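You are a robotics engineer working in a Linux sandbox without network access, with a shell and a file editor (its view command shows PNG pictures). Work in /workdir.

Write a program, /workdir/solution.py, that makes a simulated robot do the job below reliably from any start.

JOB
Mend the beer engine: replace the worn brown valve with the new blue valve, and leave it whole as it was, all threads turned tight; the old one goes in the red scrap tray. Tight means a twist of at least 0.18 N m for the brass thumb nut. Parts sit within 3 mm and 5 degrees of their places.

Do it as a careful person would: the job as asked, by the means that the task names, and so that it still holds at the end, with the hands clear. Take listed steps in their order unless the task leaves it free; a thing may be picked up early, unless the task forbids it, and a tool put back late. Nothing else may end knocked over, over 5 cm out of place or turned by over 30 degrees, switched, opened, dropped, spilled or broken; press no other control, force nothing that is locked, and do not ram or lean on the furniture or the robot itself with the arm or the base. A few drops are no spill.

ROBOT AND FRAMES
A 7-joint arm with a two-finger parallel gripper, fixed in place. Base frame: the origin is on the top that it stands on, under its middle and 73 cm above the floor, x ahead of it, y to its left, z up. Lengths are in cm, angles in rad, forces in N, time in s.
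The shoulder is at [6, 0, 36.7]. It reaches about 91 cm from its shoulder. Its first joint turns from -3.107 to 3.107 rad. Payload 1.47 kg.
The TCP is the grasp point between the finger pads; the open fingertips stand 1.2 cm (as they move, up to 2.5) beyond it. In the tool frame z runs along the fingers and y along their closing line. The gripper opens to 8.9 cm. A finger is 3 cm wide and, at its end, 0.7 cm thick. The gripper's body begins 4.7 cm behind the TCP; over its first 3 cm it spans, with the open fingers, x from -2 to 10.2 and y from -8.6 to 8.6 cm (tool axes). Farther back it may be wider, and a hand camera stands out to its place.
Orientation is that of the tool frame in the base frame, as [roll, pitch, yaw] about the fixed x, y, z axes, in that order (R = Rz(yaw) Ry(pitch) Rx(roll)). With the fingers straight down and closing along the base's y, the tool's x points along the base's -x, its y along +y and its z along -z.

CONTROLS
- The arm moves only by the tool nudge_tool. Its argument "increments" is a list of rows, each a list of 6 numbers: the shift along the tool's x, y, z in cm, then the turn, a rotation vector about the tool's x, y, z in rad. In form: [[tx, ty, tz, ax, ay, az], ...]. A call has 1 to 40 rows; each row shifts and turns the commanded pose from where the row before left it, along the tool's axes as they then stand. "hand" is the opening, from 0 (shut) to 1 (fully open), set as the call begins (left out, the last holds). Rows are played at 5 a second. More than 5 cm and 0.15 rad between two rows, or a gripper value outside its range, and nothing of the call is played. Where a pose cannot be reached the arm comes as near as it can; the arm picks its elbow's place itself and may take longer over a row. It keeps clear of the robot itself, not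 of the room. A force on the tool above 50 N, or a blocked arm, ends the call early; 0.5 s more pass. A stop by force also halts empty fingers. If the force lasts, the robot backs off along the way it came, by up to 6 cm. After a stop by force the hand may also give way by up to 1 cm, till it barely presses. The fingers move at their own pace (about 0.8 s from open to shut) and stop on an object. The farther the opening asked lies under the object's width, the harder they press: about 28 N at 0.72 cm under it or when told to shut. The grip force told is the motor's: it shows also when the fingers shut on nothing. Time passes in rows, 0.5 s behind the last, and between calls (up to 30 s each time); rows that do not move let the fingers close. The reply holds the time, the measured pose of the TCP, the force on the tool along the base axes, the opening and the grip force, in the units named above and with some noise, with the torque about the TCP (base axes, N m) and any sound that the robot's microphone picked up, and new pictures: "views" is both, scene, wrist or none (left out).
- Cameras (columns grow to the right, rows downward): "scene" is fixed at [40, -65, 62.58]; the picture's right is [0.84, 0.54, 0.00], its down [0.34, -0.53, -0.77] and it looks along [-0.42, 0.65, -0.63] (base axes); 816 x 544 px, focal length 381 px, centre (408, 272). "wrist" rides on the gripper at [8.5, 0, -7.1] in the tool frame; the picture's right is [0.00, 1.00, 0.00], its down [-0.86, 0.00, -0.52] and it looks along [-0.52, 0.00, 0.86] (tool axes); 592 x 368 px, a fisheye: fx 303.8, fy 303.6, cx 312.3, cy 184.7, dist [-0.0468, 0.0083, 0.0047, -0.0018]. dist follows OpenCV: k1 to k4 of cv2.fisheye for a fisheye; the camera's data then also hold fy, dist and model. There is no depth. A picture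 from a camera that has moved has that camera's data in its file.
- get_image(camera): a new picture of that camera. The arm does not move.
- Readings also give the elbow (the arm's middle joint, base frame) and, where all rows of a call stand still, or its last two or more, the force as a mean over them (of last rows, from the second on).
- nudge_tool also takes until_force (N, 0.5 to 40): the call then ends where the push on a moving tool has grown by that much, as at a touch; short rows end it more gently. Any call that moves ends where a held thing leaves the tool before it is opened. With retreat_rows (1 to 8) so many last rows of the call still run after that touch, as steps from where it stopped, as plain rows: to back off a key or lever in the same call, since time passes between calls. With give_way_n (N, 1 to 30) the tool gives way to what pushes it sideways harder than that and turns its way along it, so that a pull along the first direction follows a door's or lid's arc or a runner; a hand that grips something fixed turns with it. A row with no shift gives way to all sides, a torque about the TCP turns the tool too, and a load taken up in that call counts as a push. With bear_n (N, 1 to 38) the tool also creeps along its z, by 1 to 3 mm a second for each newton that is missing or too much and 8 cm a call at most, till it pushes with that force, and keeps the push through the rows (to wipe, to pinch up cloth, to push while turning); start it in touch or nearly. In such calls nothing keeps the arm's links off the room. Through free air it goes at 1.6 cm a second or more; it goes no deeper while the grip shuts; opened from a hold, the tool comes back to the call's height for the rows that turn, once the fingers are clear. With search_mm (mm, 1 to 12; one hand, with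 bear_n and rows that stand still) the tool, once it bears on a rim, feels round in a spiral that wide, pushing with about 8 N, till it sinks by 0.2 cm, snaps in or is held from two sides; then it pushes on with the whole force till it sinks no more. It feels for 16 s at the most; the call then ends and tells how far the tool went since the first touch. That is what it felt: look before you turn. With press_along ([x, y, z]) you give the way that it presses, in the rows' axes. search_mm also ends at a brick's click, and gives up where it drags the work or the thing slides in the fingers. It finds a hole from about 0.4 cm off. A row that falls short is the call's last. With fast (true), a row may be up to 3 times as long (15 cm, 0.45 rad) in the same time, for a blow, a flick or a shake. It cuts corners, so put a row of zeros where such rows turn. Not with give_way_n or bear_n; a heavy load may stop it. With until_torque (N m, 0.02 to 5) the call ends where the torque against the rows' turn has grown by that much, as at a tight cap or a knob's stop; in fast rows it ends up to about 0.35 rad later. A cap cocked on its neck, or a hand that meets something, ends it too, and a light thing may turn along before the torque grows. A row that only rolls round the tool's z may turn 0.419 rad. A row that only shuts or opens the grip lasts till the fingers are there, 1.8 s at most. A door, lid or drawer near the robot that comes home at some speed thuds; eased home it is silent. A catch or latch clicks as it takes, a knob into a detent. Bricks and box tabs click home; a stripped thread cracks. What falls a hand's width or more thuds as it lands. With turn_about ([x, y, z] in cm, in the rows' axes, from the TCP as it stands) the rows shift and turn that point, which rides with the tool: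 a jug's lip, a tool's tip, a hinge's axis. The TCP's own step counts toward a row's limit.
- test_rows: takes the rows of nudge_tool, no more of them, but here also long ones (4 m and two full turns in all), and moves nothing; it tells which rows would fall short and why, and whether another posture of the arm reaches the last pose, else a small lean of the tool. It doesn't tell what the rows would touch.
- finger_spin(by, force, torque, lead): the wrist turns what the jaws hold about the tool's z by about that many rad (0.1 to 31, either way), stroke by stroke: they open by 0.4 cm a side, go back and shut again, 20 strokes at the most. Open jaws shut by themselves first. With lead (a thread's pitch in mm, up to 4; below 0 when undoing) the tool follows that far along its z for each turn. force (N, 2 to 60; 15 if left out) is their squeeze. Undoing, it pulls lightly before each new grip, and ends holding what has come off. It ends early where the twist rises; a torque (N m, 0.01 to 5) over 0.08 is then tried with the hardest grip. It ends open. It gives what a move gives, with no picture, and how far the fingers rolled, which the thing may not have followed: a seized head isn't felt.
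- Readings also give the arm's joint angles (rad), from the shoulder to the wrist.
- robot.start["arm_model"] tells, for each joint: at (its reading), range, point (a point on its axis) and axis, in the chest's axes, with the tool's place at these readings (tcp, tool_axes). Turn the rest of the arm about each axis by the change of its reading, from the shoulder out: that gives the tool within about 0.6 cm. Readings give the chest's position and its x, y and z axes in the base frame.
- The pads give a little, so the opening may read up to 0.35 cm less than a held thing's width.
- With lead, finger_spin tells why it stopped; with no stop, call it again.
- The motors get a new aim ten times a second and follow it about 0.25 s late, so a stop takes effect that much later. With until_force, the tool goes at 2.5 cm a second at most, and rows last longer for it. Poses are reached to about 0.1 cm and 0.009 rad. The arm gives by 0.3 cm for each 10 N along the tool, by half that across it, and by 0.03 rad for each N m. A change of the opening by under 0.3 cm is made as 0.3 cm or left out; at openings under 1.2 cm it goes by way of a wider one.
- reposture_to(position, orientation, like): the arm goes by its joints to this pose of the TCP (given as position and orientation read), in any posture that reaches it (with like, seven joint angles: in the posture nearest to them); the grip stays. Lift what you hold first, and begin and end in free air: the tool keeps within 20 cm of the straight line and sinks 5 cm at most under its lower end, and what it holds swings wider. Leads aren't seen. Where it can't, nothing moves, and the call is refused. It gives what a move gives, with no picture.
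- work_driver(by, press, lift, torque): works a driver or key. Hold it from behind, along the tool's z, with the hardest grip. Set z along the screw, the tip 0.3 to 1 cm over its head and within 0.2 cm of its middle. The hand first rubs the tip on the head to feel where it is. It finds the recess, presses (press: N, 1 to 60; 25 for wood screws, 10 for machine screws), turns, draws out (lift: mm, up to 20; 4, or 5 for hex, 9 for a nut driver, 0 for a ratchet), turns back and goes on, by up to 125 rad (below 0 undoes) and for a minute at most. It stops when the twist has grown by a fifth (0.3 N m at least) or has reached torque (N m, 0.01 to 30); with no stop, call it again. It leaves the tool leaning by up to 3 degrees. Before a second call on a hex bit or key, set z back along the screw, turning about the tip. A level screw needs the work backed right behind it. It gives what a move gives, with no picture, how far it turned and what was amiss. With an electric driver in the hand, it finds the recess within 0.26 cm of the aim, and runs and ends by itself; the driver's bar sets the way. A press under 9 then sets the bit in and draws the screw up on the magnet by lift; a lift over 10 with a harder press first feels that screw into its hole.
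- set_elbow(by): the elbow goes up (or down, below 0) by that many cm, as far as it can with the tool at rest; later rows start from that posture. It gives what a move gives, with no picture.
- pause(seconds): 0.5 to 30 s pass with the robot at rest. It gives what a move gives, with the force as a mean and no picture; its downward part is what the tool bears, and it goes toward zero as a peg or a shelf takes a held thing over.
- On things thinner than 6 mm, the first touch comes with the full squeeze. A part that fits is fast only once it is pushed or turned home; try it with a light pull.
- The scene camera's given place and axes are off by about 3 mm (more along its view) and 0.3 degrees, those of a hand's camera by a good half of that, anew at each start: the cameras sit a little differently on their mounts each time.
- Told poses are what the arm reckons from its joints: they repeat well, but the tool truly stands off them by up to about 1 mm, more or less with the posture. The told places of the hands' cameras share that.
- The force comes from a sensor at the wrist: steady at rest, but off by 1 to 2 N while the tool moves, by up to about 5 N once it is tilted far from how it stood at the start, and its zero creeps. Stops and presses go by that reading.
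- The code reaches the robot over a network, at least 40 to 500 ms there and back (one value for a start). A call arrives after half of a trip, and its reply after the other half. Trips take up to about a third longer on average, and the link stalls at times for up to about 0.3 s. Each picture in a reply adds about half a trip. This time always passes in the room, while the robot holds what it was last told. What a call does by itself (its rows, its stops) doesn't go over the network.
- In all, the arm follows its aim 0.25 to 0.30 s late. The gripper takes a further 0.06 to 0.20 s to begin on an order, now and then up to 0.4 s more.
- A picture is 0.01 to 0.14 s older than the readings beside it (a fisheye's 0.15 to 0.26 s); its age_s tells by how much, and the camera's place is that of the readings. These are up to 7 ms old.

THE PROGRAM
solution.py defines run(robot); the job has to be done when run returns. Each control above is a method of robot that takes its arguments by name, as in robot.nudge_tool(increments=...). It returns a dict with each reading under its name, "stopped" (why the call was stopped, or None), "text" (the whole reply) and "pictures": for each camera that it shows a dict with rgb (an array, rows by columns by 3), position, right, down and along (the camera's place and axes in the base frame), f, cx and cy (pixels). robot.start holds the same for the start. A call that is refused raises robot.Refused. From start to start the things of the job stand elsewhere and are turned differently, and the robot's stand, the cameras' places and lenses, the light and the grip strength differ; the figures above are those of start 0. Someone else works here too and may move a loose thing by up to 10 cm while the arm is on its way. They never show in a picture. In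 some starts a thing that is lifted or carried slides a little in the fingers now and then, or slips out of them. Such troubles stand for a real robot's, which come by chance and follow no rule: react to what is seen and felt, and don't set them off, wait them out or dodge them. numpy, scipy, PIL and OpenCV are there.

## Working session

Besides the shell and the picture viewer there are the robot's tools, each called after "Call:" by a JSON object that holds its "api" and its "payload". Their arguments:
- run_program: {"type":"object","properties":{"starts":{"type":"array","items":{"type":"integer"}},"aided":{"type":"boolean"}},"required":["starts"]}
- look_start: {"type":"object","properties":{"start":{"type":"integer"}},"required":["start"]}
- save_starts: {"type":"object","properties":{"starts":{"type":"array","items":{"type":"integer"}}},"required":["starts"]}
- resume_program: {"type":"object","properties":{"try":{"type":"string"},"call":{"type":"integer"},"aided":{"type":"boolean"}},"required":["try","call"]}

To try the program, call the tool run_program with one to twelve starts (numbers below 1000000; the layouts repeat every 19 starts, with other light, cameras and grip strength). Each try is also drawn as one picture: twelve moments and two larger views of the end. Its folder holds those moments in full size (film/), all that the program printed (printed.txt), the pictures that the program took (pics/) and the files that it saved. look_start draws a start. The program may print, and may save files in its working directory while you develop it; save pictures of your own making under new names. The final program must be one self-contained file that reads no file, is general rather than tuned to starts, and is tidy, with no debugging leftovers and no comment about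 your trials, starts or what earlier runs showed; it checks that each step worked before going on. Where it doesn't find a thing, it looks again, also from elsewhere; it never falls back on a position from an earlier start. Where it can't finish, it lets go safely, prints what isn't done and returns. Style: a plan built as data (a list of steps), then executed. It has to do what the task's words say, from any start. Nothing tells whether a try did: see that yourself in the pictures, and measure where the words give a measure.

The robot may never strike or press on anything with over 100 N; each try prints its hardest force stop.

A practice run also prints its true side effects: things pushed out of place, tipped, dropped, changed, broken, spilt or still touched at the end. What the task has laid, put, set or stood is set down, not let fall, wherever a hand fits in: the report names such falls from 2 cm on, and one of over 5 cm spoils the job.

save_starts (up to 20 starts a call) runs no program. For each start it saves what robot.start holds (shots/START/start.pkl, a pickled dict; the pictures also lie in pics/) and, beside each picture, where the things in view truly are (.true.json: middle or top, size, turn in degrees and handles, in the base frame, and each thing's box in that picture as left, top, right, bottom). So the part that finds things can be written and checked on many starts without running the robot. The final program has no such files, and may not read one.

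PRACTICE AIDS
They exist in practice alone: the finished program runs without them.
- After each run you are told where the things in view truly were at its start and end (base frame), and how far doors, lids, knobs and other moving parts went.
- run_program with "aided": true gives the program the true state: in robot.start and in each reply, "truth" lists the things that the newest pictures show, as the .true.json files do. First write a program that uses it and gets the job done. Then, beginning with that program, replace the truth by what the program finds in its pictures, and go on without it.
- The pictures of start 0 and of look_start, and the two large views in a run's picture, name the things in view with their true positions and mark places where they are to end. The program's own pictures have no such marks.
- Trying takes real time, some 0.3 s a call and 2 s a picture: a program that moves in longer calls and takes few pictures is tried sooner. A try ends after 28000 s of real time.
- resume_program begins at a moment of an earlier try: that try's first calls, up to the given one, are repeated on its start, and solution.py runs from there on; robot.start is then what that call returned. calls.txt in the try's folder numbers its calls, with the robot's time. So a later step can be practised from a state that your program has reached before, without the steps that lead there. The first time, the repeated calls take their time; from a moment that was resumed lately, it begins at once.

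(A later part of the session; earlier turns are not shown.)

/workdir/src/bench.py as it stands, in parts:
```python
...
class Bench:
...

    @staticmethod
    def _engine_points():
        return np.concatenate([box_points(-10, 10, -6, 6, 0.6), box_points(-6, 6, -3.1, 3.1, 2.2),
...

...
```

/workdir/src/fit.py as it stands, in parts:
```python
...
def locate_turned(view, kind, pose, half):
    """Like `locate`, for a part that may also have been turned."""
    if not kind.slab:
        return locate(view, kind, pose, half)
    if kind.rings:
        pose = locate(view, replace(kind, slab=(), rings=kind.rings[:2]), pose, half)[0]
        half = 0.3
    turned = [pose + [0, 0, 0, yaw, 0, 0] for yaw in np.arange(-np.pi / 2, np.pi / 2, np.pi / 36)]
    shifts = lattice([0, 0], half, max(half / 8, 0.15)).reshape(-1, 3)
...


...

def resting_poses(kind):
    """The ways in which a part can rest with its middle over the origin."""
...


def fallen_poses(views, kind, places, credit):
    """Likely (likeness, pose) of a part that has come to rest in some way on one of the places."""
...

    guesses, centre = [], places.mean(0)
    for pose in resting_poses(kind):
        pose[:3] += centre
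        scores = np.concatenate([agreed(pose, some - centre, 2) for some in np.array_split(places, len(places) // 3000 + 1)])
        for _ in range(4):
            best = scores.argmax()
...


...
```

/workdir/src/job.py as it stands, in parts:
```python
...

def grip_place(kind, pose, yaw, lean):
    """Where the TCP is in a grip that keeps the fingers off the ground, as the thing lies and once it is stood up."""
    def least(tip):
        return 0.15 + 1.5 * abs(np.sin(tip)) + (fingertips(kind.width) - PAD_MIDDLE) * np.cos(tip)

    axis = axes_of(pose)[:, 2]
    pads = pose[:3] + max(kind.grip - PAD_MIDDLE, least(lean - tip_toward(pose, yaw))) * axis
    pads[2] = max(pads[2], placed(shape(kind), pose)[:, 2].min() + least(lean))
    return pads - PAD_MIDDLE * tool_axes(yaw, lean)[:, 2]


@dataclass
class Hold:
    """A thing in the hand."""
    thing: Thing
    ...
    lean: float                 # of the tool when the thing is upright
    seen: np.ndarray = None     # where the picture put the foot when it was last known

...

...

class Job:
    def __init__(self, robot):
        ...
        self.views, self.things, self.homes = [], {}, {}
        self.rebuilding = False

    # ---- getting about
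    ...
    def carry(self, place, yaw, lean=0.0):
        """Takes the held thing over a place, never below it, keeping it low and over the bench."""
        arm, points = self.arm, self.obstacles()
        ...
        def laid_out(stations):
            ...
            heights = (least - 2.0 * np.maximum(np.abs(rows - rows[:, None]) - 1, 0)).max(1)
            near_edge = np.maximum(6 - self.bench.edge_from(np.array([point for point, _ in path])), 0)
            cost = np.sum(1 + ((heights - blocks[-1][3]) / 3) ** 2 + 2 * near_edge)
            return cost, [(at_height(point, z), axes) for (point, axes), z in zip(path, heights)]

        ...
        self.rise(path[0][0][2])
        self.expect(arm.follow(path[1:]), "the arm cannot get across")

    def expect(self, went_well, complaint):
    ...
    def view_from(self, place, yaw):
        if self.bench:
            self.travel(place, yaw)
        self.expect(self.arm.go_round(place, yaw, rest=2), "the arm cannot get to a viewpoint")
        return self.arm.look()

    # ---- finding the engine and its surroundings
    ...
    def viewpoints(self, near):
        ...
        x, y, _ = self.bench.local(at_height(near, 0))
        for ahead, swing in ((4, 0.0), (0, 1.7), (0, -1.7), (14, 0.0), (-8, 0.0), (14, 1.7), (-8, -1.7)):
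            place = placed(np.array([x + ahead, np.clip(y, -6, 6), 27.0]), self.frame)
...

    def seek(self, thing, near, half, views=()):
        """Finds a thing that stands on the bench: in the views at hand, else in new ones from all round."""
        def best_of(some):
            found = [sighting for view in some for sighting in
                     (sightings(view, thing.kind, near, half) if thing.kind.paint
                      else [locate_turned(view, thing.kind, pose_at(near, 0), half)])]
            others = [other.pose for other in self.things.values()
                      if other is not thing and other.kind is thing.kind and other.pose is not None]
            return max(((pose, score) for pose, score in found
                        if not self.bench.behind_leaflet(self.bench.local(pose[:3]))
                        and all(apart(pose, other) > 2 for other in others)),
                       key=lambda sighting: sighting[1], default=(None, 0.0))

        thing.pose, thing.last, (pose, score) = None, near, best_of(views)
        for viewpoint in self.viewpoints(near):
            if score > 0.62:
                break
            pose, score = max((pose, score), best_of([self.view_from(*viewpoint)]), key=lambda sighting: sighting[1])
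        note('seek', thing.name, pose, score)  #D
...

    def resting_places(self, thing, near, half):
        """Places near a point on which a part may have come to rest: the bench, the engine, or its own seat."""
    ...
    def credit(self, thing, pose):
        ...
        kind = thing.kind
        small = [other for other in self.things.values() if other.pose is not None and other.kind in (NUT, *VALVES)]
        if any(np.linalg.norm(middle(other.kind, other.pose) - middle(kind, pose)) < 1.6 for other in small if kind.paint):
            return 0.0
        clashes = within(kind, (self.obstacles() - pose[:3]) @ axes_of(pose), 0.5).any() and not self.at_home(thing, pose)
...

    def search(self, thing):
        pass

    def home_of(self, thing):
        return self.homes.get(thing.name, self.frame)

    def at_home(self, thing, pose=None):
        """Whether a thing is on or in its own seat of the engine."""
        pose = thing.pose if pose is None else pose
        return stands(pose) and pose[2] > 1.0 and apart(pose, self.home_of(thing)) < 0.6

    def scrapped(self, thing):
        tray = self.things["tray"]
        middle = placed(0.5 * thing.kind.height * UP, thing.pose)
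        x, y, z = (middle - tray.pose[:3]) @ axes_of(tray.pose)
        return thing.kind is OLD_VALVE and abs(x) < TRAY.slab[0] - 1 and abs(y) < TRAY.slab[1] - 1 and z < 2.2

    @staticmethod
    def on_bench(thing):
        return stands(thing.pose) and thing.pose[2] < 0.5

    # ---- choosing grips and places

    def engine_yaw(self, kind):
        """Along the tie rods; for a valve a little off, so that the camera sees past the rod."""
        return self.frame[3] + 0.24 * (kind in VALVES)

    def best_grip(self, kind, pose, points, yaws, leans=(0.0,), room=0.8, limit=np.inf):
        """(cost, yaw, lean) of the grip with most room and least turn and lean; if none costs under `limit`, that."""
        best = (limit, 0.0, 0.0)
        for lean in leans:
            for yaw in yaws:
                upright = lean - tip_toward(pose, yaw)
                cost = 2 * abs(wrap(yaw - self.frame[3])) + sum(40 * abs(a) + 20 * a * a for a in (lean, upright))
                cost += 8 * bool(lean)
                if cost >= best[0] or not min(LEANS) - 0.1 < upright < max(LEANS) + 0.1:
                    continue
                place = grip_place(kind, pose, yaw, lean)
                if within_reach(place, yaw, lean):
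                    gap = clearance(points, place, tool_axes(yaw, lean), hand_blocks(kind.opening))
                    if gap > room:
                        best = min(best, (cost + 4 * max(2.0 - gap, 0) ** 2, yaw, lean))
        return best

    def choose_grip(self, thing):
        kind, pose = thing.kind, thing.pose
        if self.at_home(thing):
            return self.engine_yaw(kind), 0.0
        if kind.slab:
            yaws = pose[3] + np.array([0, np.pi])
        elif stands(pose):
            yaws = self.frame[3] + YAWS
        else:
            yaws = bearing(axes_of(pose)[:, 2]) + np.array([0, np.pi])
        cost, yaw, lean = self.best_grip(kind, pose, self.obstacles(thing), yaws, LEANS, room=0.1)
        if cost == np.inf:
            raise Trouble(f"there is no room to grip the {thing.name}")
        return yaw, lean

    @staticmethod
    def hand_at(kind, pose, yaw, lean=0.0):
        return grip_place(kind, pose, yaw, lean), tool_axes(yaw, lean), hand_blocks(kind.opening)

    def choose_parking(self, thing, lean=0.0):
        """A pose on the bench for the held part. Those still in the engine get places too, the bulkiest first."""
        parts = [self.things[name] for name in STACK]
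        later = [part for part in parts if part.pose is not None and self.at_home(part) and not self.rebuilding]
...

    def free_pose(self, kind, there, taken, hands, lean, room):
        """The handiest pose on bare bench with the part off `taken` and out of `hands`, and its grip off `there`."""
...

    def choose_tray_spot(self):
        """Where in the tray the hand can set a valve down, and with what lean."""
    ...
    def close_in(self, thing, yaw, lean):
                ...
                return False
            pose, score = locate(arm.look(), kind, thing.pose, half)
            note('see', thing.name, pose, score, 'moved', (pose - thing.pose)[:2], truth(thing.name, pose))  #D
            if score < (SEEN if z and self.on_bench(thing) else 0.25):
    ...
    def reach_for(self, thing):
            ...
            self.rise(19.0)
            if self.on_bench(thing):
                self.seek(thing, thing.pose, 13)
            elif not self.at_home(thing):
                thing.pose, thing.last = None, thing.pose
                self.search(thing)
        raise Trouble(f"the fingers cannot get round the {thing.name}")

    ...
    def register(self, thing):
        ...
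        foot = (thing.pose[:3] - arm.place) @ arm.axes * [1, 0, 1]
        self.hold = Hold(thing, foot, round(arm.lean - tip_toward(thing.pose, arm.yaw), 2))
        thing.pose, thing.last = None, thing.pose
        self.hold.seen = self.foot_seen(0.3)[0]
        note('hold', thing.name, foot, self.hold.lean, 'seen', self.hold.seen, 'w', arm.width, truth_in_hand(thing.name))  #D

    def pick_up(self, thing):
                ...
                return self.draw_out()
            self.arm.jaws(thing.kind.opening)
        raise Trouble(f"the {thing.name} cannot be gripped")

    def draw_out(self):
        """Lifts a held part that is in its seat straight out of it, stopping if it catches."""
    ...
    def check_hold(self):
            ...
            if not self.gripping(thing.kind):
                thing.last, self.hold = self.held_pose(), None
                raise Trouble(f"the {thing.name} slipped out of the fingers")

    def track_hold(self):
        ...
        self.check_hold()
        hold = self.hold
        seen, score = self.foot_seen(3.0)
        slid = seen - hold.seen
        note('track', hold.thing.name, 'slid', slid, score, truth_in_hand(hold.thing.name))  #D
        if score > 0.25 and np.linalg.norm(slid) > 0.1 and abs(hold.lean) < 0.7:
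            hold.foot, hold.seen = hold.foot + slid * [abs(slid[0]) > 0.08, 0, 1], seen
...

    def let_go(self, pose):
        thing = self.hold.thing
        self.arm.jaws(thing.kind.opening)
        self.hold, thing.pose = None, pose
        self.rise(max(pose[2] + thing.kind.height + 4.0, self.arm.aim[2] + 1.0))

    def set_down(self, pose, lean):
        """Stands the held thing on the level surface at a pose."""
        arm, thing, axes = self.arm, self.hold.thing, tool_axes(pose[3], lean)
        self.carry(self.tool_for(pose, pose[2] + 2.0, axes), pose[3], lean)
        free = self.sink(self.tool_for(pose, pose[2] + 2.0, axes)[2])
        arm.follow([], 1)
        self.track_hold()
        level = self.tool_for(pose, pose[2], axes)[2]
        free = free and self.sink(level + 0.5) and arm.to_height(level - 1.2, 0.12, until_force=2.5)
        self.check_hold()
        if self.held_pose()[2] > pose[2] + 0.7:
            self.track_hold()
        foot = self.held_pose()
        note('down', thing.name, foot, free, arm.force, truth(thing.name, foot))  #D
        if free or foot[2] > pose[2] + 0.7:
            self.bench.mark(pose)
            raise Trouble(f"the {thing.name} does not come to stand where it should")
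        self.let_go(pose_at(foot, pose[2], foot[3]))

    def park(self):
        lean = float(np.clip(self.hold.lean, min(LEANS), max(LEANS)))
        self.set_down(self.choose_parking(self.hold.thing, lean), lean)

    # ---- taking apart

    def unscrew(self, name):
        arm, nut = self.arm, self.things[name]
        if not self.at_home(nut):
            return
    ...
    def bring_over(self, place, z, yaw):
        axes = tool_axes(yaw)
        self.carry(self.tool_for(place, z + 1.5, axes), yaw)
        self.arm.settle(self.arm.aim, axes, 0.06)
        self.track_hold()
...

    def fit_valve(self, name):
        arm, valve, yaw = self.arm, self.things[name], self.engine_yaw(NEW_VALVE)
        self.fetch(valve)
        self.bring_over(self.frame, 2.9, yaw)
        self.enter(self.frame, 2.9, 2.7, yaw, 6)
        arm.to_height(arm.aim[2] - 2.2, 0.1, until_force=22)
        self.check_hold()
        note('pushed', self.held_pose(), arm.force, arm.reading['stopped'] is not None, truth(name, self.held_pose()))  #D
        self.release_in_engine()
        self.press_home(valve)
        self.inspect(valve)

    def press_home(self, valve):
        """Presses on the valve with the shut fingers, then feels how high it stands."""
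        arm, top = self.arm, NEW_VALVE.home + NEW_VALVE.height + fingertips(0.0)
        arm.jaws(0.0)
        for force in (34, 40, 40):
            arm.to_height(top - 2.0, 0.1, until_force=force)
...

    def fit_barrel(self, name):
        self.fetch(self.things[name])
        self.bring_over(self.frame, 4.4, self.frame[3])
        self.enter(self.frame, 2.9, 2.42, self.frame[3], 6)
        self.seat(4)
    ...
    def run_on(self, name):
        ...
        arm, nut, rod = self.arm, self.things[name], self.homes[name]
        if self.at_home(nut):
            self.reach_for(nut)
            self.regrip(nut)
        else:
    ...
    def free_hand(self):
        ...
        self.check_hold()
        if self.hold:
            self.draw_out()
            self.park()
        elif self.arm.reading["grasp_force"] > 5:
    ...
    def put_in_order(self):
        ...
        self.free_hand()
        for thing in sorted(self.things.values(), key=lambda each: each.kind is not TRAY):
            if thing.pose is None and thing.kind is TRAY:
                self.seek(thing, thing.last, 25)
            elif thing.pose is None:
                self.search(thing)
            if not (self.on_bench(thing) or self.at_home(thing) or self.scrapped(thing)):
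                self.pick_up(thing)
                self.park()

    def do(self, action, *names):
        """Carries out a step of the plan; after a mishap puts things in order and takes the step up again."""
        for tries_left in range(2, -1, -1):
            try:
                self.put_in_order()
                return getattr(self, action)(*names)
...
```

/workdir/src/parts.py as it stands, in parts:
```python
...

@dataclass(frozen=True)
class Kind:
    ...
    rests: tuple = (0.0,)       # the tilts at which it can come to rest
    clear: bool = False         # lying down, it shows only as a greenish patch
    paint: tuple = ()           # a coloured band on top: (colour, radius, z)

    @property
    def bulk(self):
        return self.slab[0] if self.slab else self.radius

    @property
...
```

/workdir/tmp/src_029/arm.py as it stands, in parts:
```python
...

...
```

```bash
cd /workdir
python3 - <<'E'
from sub import *
sub('view','blur(self.rgb, 1.0) + 0.02), -1, 0)','blur(self.rgb, 1.6) + 0.02), -1, 0)')
sub('parts','    clear: bool','    on_side: float = np.pi / 2  # its tilt when it is laid down\n    clear: bool')
sub('parts','rests=(0.0, 1.76))','rests=(0.0, 1.76), on_side=1.76)')
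sub('parts','''    @property
    def whole''','''    @property
    def size(self):
        return max(self.height, 2 * self.bulk)

    @property
    def whole''')
between('fit','def resting_poses','def fallen_poses','''def resting(kind, place, yaw, tip=0.0):
    """The pose of a part that rests with its middle over a place and its top tipped toward `yaw`."""
    pose = np.array([0, 0, 0, yaw, *tip * heading(yaw + np.pi / 2)[:2]])
    pose[:3] = place - at_height(middle(kind, pose), placed(shape(kind), pose)[:, 2].min())
    return pose


''')
sub('fit','''    guesses, centre = [], places.mean(0)
    for pose in resting_poses(kind):
        pose[:3] += centre
''','''    guesses, centre = [], places.mean(0)
    yaws = np.linspace(0, np.pi if kind.slab else 2 * np.pi, 2 * int(kind.size * (1.5 if kind.slab else 2.5)), endpoint=False)
    for pose in [resting(kind, centre, yaw, tip) for tip in kind.rests
                 for yaw in (yaws if kind.slab or 0 < tip < np.pi else [0.0])]:
''')
# ---- arm
sub('arm','''    def follow(self, path, rest=0, **options):
        """Plays a path of (place, axes). False if a force, a twist or the arm's reach cut it short."""
        path = path + [path[-1] if path else (self.aim, self.aim_axes)] * rest
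        while path:
            rows, place, axes = [], self.aim, self.aim_axes
            for next_place, next_axes in path[:40]:
                shift = np.round(axes.T @ (next_place - place), 2)
                spin = np.round(Rotation.from_matrix(axes.T @ next_axes).as_rotvec(), 3)
                rows.append([*shift, *spin])
                place, axes = place + axes @ shift, axes @ turn(spin)
            self.reading = self.robot.nudge_tool(increments=np.array(rows).tolist(), **options)
''','''    def rows_for(self, path):
        """The rows that lead along a path of (place, axes), and the pose that they end at once they are rounded."""
        rows, place, axes = [], self.aim, self.aim_axes
        for next_place, next_axes in path:
            shift = np.round(axes.T @ (next_place - place), 2)
            spin = np.round(Rotation.from_matrix(axes.T @ next_axes).as_rotvec(), 3)
            rows.append([*shift.tolist(), *spin.tolist()])
            place, axes = place + axes @ shift, axes @ turn(spin)
        return rows, place, axes

    def can_reach(self, place, yaw, lean):
        """Asks the robot whether the tool can go across and down to a pose."""
        over = self.station(at_height(place, place[2] + 8), yaw, lean)
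        path = path_through([self.station(), over], 5.0)[::-3][::-1] + [(place, tool_axes(yaw, lean))]
        return "every row is in reach" in self.robot.test_rows(increments=self.rows_for(path)[0])["text"]

    def follow(self, path, rest=0, **options):
        """Plays a path of (place, axes). False if a force, a twist or the arm's reach cut it short."""
        path = path + [path[-1] if path else (self.aim, self.aim_axes)] * rest
        while path:
            rows, place, axes = self.rows_for(path[:40])
            self.reading = self.robot.nudge_tool(increments=rows, **options)
''')
sub('dev',"if 'heard' in l or 'reach' in l or","if 'heard' in l or ('reach' in l and name != 'test_rows') or")
# ---- job
sub('job','''def grip_place(''','''def way_down(kind, upright, tip):
    """(lean of the tool, tip of the part) for putting down, as near to standing as the hand can, a part that was
    picked up at a tip and that would stand with the tool at a lean of `upright`."""
    for new_tip in (0.0, kind.on_side, -kind.on_side, tip):
        lean = wrap(upright + new_tip)
        if min(LEANS) - 0.1 < lean < max(LEANS) + 0.1:
            break
    return float(np.clip(lean, min(LEANS), max(LEANS))), new_tip


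def grip_place(''')
between('job','def grip_place(','@dataclass','''def grip_place(kind, pose, yaw, lean):
    """Where the TCP is in a grip that keeps the fingers off the ground, as the part lies and once it is put down."""
    def least(angle):
        return 0.15 + 1.5 * abs(np.sin(angle)) + (fingertips(kind.width) - PAD_MIDDLE) * np.cos(angle)

    tip = tip_toward(pose, yaw)
    next_lean, next_tip = way_down(kind, lean - tip, tip)
    along = min(kind.grip - PAD_MIDDLE, kind.height - 0.6) if next_tip else max(kind.grip - PAD_MIDDLE, least(next_lean))
    pads = placed(along * UP, pose)
    pads[2] = max(pads[2], placed(shape(kind), pose)[:, 2].min() + least(lean))
    return pads - PAD_MIDDLE * tool_axes(yaw, lean)[:, 2]


''')
sub('job','''    seen: np.ndarray = None ''','''    tip: float                  # of the thing as it was picked up
    seen: np.ndarray = None ''')
sub('job','''        self.rebuilding = False
''','''        self.rebuilding = self.jolted = False
''')
sub('job','''        """Takes the held thing over a place, never below it, keeping it low and over the bench."""''','''        """Takes the held thing over a place, never below it, keeping it low and well inside the bench's edge."""''')
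sub('job','''            near_edge = np.maximum(6 - self.bench.edge_from(np.array([point for point, _ in path])), 0)
            cost = np.sum(1 + ((heights - blocks[-1][3]) / 3) ** 2 + 2 * near_edge)
''','''            fall, edge = heights - blocks[-1][3], self.bench.edge_from(np.array([point for point, _ in path]))
            cost = np.sum(1 + (fall / 3) ** 2 + 2 * np.maximum(6 + 1.2 * fall - edge, 0))
''')
sub('job','''        self.expect(arm.follow(path[1:]), "the arm cannot get across")
''','''        arrived = arm.follow(path[1:])
        self.check_hold()
        return arrived
''')
sub('job','''        self.carry(self.tool_for(place, z + 1.5, axes), yaw)
''','''        self.expect(self.carry(self.tool_for(place, z + 1.5, axes), yaw), "the arm cannot get over the engine")
''')
sub('job','''        if self.bench:
            self.travel(place, yaw)
''','''        if self.bench:
            self.travel(place, yaw, opening=FULL_OPENING)
            place = at_height(place, max(place[2], headroom(self.obstacles(), place, tool_axes(yaw),
                                                            hand_blocks(FULL_OPENING), 1.4)))
''')
sub('job','(14, 0.0), (-8, 0.0), (14, 1.7), (-8, -1.7))','(18, 0.0), (-12, 0.0), (18, 1.7), (-12, -1.7))')
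between('job','    def seek(self','    def resting_places','''    def seek(self, thing, near, half, views=()):
        """Finds a coloured thing that stands on the bench: in the views at hand, else in new ones from all round."""
        def best_of(some):
            return max(((pose, score) for view in some for pose, score in sightings(view, thing.kind, near, half)
                        if not self.bench.behind_leaflet(self.bench.local(pose[:3]))),
                       key=lambda sighting: sighting[1], default=(None, 0.0))

        thing.pose, thing.last, (pose, score) = None, near, best_of(views)
        for viewpoint in self.viewpoints(near):
            if score > 0.62:
                break
            pose, score = max((pose, score), best_of([self.view_from(*viewpoint)]), key=lambda sighting: sighting[1])
        note('seek', thing.name, pose, score)  #D
        if score < 0.52:
            raise Trouble(f"the {thing.name} is not to be seen standing on the bench")
        thing.pose = pose

''')
sub('job','''        small = [other for other in self.things.values() if other.pose is not None and other.kind in (NUT, *VALVES)]
        if any(np.linalg.norm(middle(other.kind, other.pose) - middle(kind, pose)) < 1.6 for other in small if kind.paint):
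''','''        alike = [other for other in self.things.values()
                 if other.pose is not None and {kind, other.kind} <= {NUT, OLD_VALVE}]
        if any(np.linalg.norm(middle(other.kind, other.pose) - middle(kind, pose)) < 1.6 for other in alike):
''')
between('job','    def search(self','    def home_of','''    def search(self, thing):
        """Finds a part however it lies: from high up, first near where it was last. Each find is checked from close."""
        kind, views, checked = thing.kind, [], []
        thing.pose, thing.last = None, thing.last if thing.pose is None else thing.pose
        viewpoints = list(self.viewpoints(thing.last))
        for some, half in ((viewpoints[:3], 14), (viewpoints[3:], 30)):
            views += [self.view_from(*viewpoint) for viewpoint in some]
            for score, pose in self.make_out(thing, views, thing.last, half):
                centre = middle(kind, pose)
                if score < 0.33 or len(checked) >= len(views) or any(apart(centre, other) < 2 for other in checked):
                    continue
                note('guess', thing.name, score, pose, truth(thing.name, centre))  #D
                checked.append(centre)
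                score, pose = (self.make_out(thing, self.views_round(kind, centre), centre, 1.5) or [(0, None)])[0]
                note('checked', score, pose, pose is not None and truth(thing.name, middle(kind, pose)))  #D
                if score > SEEN:
                    thing.pose = self.squared(thing, pose)
                    return
        raise Trouble(f"the {thing.name} is not to be found")

    def views_round(self, kind, centre):
        reach = apart(centre, SHOULDER)
        place = centre + heading(outward(centre)) * (np.clip(reach, 25, 64) - reach) + (7 + 1.2 * kind.size) * UP
        return [self.view_from(place, outward(place) + swing) for swing in (-1.9, 0.0, 1.9)]

    def squared(self, thing, pose):
        """A pose that is as good as upright made exactly so, and put on the bench or its seat if it is that near."""
        kind = thing.kind
        if np.hypot(*pose[4:]) * kind.size > 0.45:
            return pose
        levels = [0.0] if not self.at_home(thing, pose) else [NUT_RESTS if kind is NUT else kind.home]
        z = next((level for level in levels if abs(level - pose[2]) < 0.33), pose[2])
        return pose_at(middle(kind, pose), z, pose[3])

''')
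sub('job','return stands(thing.pose) and thing.pose[2] < 0.5','return not (thing.pose[2] or thing.pose[4:].any())')
between('job','    def best_grip(','    @staticmethod\n    def hand_at','''    def best_grip(self, kind, pose, points, yaws, leans=(0.0,), room=0.8, limit=np.inf):
        """(cost, yaw, lean) of the grip with most room and least turn and lean; if none costs under `limit`, that."""
        best = (limit, 0.0, 0.0)
        for lean in leans:
            for yaw in yaws:
                tip = tip_toward(pose, yaw)
                next_lean, next_tip = way_down(kind, lean - tip, tip)
                cost = (2 * abs(wrap(yaw - self.frame[3])) + sum(40 * abs(a) + 20 * a * a for a in (lean, next_lean))
                        + 8 * bool(lean) + 200 * abs(next_tip) + 200 * abs(wrap(lean - tip + next_tip - next_lean)))
                place = grip_place(kind, pose, yaw, lean) if cost < best[0] else None
                if place is None or not within_reach(place, yaw, lean):
                    continue
                gap = clearance(points, place, tool_axes(yaw, lean), hand_blocks(kind.opening))
                cost += 4 * max(2.0 - gap, 0) ** 2
                if gap > room and cost < best[0] and (abs(lean) < 0.35 or self.arm.can_reach(place, yaw, lean)):
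                    best = (cost, yaw, lean)
        return best

    def choose_grip(self, thing):
        """(yaw, lean) of the hand for a part. A barrel that lies may be stood on either end."""
        kind, poses = thing.kind, [thing.pose]
        if self.at_home(thing):
            return self.engine_yaw(kind), 0.0
        if is_patch(kind, thing.pose):
            poses.append(pose_of(placed(kind.height * UP, thing.pose), axes_of(thing.pose) * [1, -1, -1]))
        axis = axes_of(thing.pose)[:, 2]
        if kind.slab:
            yaws = thing.pose[3] + np.array([0, np.pi])
        else:
            yaws = self.frame[3] + YAWS if abs(axis[2]) > 0.97 else bearing(axis) + np.array([0, np.pi])
        grips = [self.best_grip(kind, pose, self.obstacles(thing), yaws, LEANS, room=0.1) for pose in poses]
        cost, yaw, lean = min(grips)
        note('grip', thing.name, cost, wrap(yaw - outward(thing.pose)), lean)  #D
        if cost == np.inf:
            raise Trouble(f"there is no room to grip the {thing.name}")
        thing.pose = poses[grips.index(min(grips))]
        return yaw, lean

''')
sub('job','''    def choose_parking(self, thing, lean=0.0):
        """A pose on the bench for the held part. Those still in the engine get places too, the bulkiest first."""
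''','''    def choose_parking(self, thing, lean=0.0):
        """A pose on the bench for the held part. Those still in the engine get places too, the bulkiest first."""
''')
between('job','    def free_pose(','    def choose_tray_spot','''    def handy_places(self, kind, taken, reaches=(28, 56)):
        """(cost, place) on bare bench, cheapest first: near the engine, in easy reach, with room, far from the edge."""
        places = placed(lattice([0, 0], 42, 0.7).reshape(-1, 3), self.frame)
        reach = np.linalg.norm(places - SHOULDER, axis=1)
        spare = np.minimum(self.bench.room_at(places), KDTree(taken[:, :2]).query(places[:, :2])[0] - 0.4) - kind.radius
        costs = (0.2 * np.linalg.norm(places - self.frame[:3], axis=1) + 0.7 * np.maximum(reaches[0] - reach, 0)
                 + np.maximum(reach - reaches[1], 0) + 1.5 * np.maximum(3.0 - spare, 0)
                 + 0.06 * kind.size * np.maximum(16 - self.bench.edge_from(places), 0))
        usable = np.flatnonzero((spare > 0.8) & (reach > 24) & (reach < 66))
        return [(costs[k], places[k]) for k in usable[np.argsort(costs[usable])]]

    def gap_round(self, kind, pose, taken):
        """The room that a part would have all round; none if it would not be on bare bench."""
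        own = placed(shape(kind), pose)
        x, y, _ = ((own - pose[:3]) @ tool_axes(pose[3])).T
        gap = clearance(taken, at_height(pose, 0), tool_axes(pose[3]), [(x.min(), x.max(), y.max(), 9.0)])
        return gap * (self.bench.room_at(own).min() > 0.8)

    def can_put(self, pose, lean, points, room):
        """Whether the hand gets to where it puts the held part down."""
        axes = tool_axes(pose[3], lean)
        place = self.tool_for(pose, pose[2], axes)
        return (within_reach(place, pose[3], lean)
                and clearance(points, place, axes, hand_blocks(self.hold.thing.kind.opening)) > room
                and (abs(lean) < 0.35 or self.arm.can_reach(place, pose[3], lean)))

    def free_pose(self, kind, there, taken, hands, lean, room):
        """The handiest pose on bare bench with the part off `taken` and out of `hands`, and its grip off `there`."""
        least, best = np.inf, None
        for place_cost, place in self.handy_places(kind, taken, (28 + 8 * abs(lean), 56)):
            if place_cost + 1.0 >= least:
                break
            for turned in sorted(YAWS[::3], key=abs):
                pose = pose_at(place, 0, self.frame[3] + turned)
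                gap = self.gap_round(kind, pose, taken) if place_cost + 2 * abs(turned) < least else 0
                cost = place_cost + self.best_grip(kind, pose, there, [pose[3]], room=room)[0] if gap else np.inf
                if cost >= least:
                    continue
                gap = min(gap, *(clearance(placed(shape(kind), pose), *hand) for hand in hands))
                cost += 2 * max(2.5 - gap, 0)
                if gap > room + 0.4 and cost < least and (not lean or self.can_put(pose, lean, there, 1.2 * room)):
                    least, best = cost, pose
        return best

    def choose_laying(self, lean, tip):
        """A pose on the bench in which the held part can be put down tipped, and picked up to be turned further."""
        kind, points = self.hold.thing.kind, self.obstacles()
        for _, place in self.handy_places(kind, points, (38, 54))[::5]:
            for yaw in self.frame[3] + YAWS[::3]:
                pose = resting(kind, place, yaw, tip)
                if (self.gap_round(kind, pose, points) > 1.5 and self.can_put(pose, lean, points, 1.0)
                        and self.best_grip(kind, pose, points, [yaw + np.pi * (tip < 0)], [max(LEANS)])[0] < np.inf):
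                    return pose
        raise Trouble(f"there is no room on the bench to turn the {self.hold.thing.name} over")

''')
sub('job','''            pose, score = locate(arm.look(), kind, thing.pose, half)
''','''            if thing.pose[4:].any():
                continue
            pose, score = locate(arm.look(), kind, thing.pose, half)
''')
between('job','            if self.on_bench(thing):\n                self.seek','        raise Trouble(f"the fingers cannot','''            if not self.at_home(thing):
                self.search(thing)
''')
sub('job','''        self.hold = Hold(thing, foot, round(arm.lean - tip_toward(thing.pose, arm.yaw), 2))
        thing.pose, thing.last = None, thing.pose
        self.hold.seen = self.foot_seen(0.3)[0]
''','''        tip = tip_toward(thing.pose, arm.yaw)
        self.hold = Hold(thing, foot, round(arm.lean - tip, 2), tip)
        thing.pose, thing.last = None, thing.pose
        if abs(tip) < 0.25:
            self.hold.seen = self.foot_seen(0.3)[0]
''')
sub('job','''            self.arm.jaws(thing.kind.opening)
        raise Trouble(f"the {thing.name} cannot be gripped")''','''            self.arm.jaws(thing.kind.opening)
            if not self.at_home(thing):
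                self.search(thing)
        raise Trouble(f"the {thing.name} cannot be gripped")''')
sub('job','''                thing.last, self.hold = self.held_pose(), None
''','''                thing.last, self.hold = self.held_pose(), None
                self.jolted |= apart(thing.last, self.frame) < 12
''')
sub('job','''        hold = self.hold
        seen, score''','''        hold = self.hold
        if hold.seen is None:
            return
        seen, score''')
sub('job',' and abs(hold.lean) < 0.7:',':')
between('job','    def let_go(','    # ---- taking apart','''    def let_go(self, pose):
        thing = self.hold.thing
        self.arm.jaws(thing.kind.opening)
        self.hold, thing.pose = None, pose
        self.rise(max(placed(shape(thing.kind), pose)[:, 2].max() + 4.0, self.arm.aim[2] + 1.0))

    def set_down(self, pose, lean):
        """Puts the held thing on the level surface at a pose."""
        arm, thing, axes = self.arm, self.hold.thing, tool_axes(pose[3], lean)
        over = self.tool_for(pose, pose[2] + 2.0, axes)
        free = self.carry(over, pose[3], lean) and self.sink(over[2])
        arm.follow([], 1)
        self.track_hold()
        level = self.tool_for(pose, pose[2], axes)[2]
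        free = free and self.sink(level + 0.5) and arm.to_height(level - 1.2, 0.12, until_force=2.5)
        self.check_hold()
        if self.held_pose()[2] > pose[2] + 0.7:
            self.track_hold()
        foot = self.held_pose()
        note('down', thing.name, foot, free, arm.force, truth(thing.name, middle(thing.kind, foot)))  #D
        if free or foot[2] > pose[2] + 0.7 or apart(foot, pose) > 2.0:
            self.bench.mark(pose)
            raise Trouble(f"the {thing.name} does not come to rest where it should")
        self.let_go(np.r_[foot[:2], pose[2], foot[3], pose[4:]])

    def park(self):
        """Stands the held part on the bench; or lays it there, if the hand cannot turn it that far at one go."""
        hold, thing = self.hold, self.hold.thing
        lean, tip = way_down(thing.kind, hold.lean, hold.tip)
        self.set_down(self.choose_laying(lean, tip) if tip else self.choose_parking(thing, lean), lean)
        if abs(hold.tip) > 0.25 and not tip:
            self.search(thing)

''')
between('job','    def fit_valve(','        self.press_home(valve)','''    def fit_valve(self, name):
        arm, valve, yaw = self.arm, self.things[name], self.engine_yaw(NEW_VALVE)
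        if self.at_home(valve):
            self.search(valve)
        if self.at_home(valve):
            self.travel(at_height(self.frame, 9.0), yaw)
            self.expect(self.sink(9.0), "the fingers cannot get to the valve")
            valve.pose = pose_at(self.frame, NEW_VALVE.home)
        else:
            self.fetch(valve)
            self.bring_over(self.frame, 2.9, yaw)
            self.enter(self.frame, 2.9, 2.7, yaw, 6)
            arm.to_height(arm.aim[2] - 2.2, 0.1, until_force=22)
            self.check_hold()
            note('pushed', self.held_pose(), arm.force, arm.reading['stopped'] is not None, truth(name, self.held_pose()))  #D
            self.release_in_engine()
''')
sub('job','''        self.inspect(valve)
''','''        self.inspect(valve)
        self.jolted = False
''')
sub('job','''    def fit_barrel(self, name):
''','''    def fit_barrel(self, name):
        if self.jolted and not self.at_home(self.things[name]):
            self.fit_valve("new valve")
''')
sub('job','''        if self.at_home(nut):
            self.reach_for(nut)
            self.regrip(nut)''','''        if self.at_home(nut) and nut.pose[2] <= NUT_RESTS:
            self.reach_for(nut)
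            self.regrip(nut)''')
between('job','        for thing in sorted(self.things.values(), key=lambda each: each.kind is not TRAY)','    def do(','''        for thing in sorted(self.things.values(), key=lambda each: each.kind is not TRAY):
            if thing.pose is None and thing.kind is TRAY:
                self.seek(thing, thing.last, 25)
            elif thing.pose is None:
                self.search(thing)
            for passes_left in range(5, -1, -1):
                if self.on_bench(thing) or self.at_home(thing) or self.scrapped(thing):
                    break
                if not passes_left:
                    raise Trouble(f"the {thing.name} cannot be stood up")
                self.pick_up(thing)
                self.park()

''')
sub('job','range(2, -1, -1)','range(4, -1, -1)')
sub('job','''        if self.hold:
            self.sink(self.tool_for(self.arm.aim, -1.0, self.arm.aim_axes)[2])
            self.let_go(self.held_pose())''','''        if self.hold and not self.sink(-1.0) and self.arm.reading["stopped"]:
            self.let_go(self.held_pose())''')
sub('job','''        middle = placed(0.5 * thing.kind.height * UP, thing.pose)
        x, y, z = (middle - tray.pose[:3])''','''        x, y, z = (middle(thing.kind, thing.pose) - tray.pose[:3])''')
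sub('fit','''    if not kind.slab:
        return locate(view, kind, pose, half)
    if kind.rings:
        pose = locate(view, replace(kind, slab=(), rings=kind.rings[:2]), pose, half)[0]
        half = 0.3
''','''    if not kind.slab:
        return locate(view, kind, pose, half)
''')
E
grep -n "middle" src/bench.py; python3 build.py; sed -i 's/,l0); x.pose=None/,l0,0.0); x.pose=None/' t8.py; sed -i "s/^class R0: start=shot(0)\[0\]/class R0:\n    start=shot(0)[0]\n    test_rows=staticmethod(lambda **k:{'text':'every row is in reach'})/" t8.py t10.py; time python3 t8.py 0 1 2 3 4 5 6 7 8 9 10 12 > tmp/o1.txt; tail -5 tmp/o1.txt; grep -E 'piston|barrel' tmp/o1.txt | cut -c1-150
```

```text
61:        """The leaflet's foot, where the bench gives way to something pale: (side, middle x, y at x = 0, slope)."""
109:        side, middle, y, slope = self.leaflet
110:        x, back, _ = box_points(middle - LEAFLET_WIDTH / 2 - 4, middle + LEAFLET_WIDTH / 2 + 4, 0, 13, 0).T
1827 lines
12 piston 1.4s [10.9 12.2 12.2 12.2 12.2  8.2  4.2  3.9  2.6  3.2  3.2  3.2  3.2  3.2  2.   2.   2. ]
12 barrel 1.1s [3.7 6.4 6.4 6.4 6.4 4.2 4.7 4.7 4.7 4.7 2.7 2.6 2.6 2.6]
12 old valve 1.4s [ 3.6  6.   6.   6.   8.   8.   8.5 10.1  8.5  8.   8.2 10.2 10.2  8.2  6.   4.4  4.4  4.4  4.4  4.8  4.8  4.8  4.8  4.8  2.4]
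12 new valve 1.1s [ 0.   2.   2.6  6.   8.   8.   6.9 10.1 10.1  6.9  8.  10.2 10.2 10.2  6.2]
12 barrel 1.1s [0.  2.  2.6 2.6 2.6 4.7 4.7 4.7 4.7 4.7 4.9 6.4 6.4 6.4]
0 piston 1.1s [10.9 12.2 12.2 12.2 12.2  8.2  4.2  3.9]
0 barrel 1.0s [3.7 6.4 6.4 6.4 6.4 4.2 4.7 4.7 3.9]
0 barrel 1.0s [0.  2.  3.9 4.7 3.9 4.9 6.4 6.4 6.4]
1 piston 1.3s [10.9 12.2 12.2 12.2 12.2 10.2  6.2  3.9  2.6  2.6  2.6  2.6  2.   2.   2.   2.   2. ]
1 barrel 1.0s [3.7 6.4 6.4 6.4 6.4 4.2 4.7 4.7 4.7 4.7 2.7 2.6 2.6 2.6]
1 barrel 1.0s [0.  2.6 2.6 2.6 2.7 4.7 4.7 4.7 4.7 4.2 6.4 6.4 6.4 6.4]
2 piston 1.0s [10.9 12.2 12.2 12.2 12.2  8.2  4.2  3.9  2. ]
2 barrel 0.9s [3.7 6.4 6.4 6.4 6.4 4.4 4.4 4.4 4.4 4.4 4.4 4.7 4.7 2.6 2.6 2.6 2.  2. ]
2 barrel 0.8s [0.  2.  2.  2.6 2.6 2.6 4.7 4.7 3.9 3.9 2.3 3.9 3.9 4.2 6.4 6.4 6.4 6.4]
3 piston 1.1s [10.9 12.2 12.2 12.2 12.2  8.2  4.2  3.5  2.   2. ]
3 barrel 1.1s [ 3.7  6.4  6.4  6.4  6.4  4.2  5.2  7.2  5.5  4.7  4.8  8.8 12.8 14.8 14.8 10.8  6.8  3.2  3.2  3.2  2. ]
3 barrel 1.1s [ 0.   2.   3.2  3.2  3.2  6.8 10.8 14.8 14.8 12.8  8.8  4.8  4.7  5.5  7.2  5.2  4.2  6.4  6.4  6.4  6.4]
4 piston 0.8s [10.9 12.2 12.2 12.2 12.2  8.2  4.2  2.   2.   2. ]
4 barrel 0.8s [ 3.7  6.4  6.4  7.5 11.5 13.5 13.5 13.5 13.5 13.5 13.5  9.5  5.5  2. ]
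4 barrel 0.8s [ 0.   2.   5.5  9.5 13.5 13.5 13.5 13.5 13.5 13.5 11.5  7.5  6.4  6.4]
5 piston 0.7s [10.9 12.2 12.2 12.2 12.2  8.2  4.2  3.9  2. ]
5 barrel 0.7s [3.7 6.4 6.4 6.4 6.4 4.2 6.6 6.6 7.2 9.2 9.2 5.2 3.5 3.5 2.6]
5 barrel 0.7s [0.  2.6 3.5 3.5 5.2 9.2 9.2 7.2 6.6 6.6 4.2 6.4 6.4 6.4 6.4]
6 piston 1.0s [10.9 12.2 12.2 12.2 12.2  8.2  4.2  3.9  2. ]
6 barrel 1.0s [ 3.7  6.4  6.4  7.5 11.5 13.5 11.5  7.5  3.5]
6 barrel 1.0s [ 0.   2.3  5.5  9.5 13.5 13.5  9.5  6.4  6.4]
7 piston 0.9s [10.9 12.2 12.2 12.2 12.2 10.2  6.2  5.5  4.2  4.2  4.2  2.6  2.6]
7 barrel 0.8s [3.7 6.4 6.4 6.4 6.4 4.2 4.7 4.7 3.9]
7 barrel 0.8s [0.  2.  3.9 4.7 3.9 4.9 6.4 6.4 6.4]
8 piston 1.1s [10.9 12.2 12.2 12.2 12.2  8.2  4.2  2.6  2.6  2.6  2.6  2.6  2. ]
8 barrel 1.0s [3.7 6.4 6.4 6.4 6.4 4.2 3.9 3.9 2. ]
8 barrel 0.9s [0.  2.  3.9 3.9 4.2 6.4 6.4 6.4 6.4]
9 piston 1.1s [10.9 12.2 12.2 12.2 12.2  8.2  4.2  2.   2.   2. ]
9 barrel 1.0s [3.7 6.4 6.4 6.4 6.4 4.2 4.7 4.7 3.9]
9 barrel 1.0s [0.  2.  3.9 4.7 3.9 4.9 6.4 6.4 6.4]
10 piston 1.6s [10.9 12.8 14.8 14.8 14.8 12.2  8.2  4.2  3.5  4.8  4.8  4.8  2.   2.   2.   2.   2.   2.   2.   2.   2. ]
10 barrel 0.9s [3.7 6.4 6.4 6.4 6.4 4.2 4.7 4.7 4.7 4.7 2.7 2.6 2.6 2.6]
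10 barrel 0.9s [0.  2.  2.6 2.6 2.6 4.7 4.7 4.7 4.7 4.7 4.9 6.4 6.4 6.4]
12 piston 1.4s [10.9 12.2 12.2 12.2 12.2  8.2  4.2  3.9  2.6  3.2  3.2  3.2  3.2  3.2  2.   2.   2. ]
12 barrel 1.1s [3.7 6.4 6.4 6.4 6.4 4.2 4.7 4.7 4.7 4.7 2.7 2.6 2.6 2.6]
12 barrel 1.1s [0.  2.  2.6 2.6 2.6 4.7 4.7 4.7 4.7 4.7 4.9 6.4 6.4 6.4]
real	2m37.303s
user	2m35.659s
sys	0m0.250s
```

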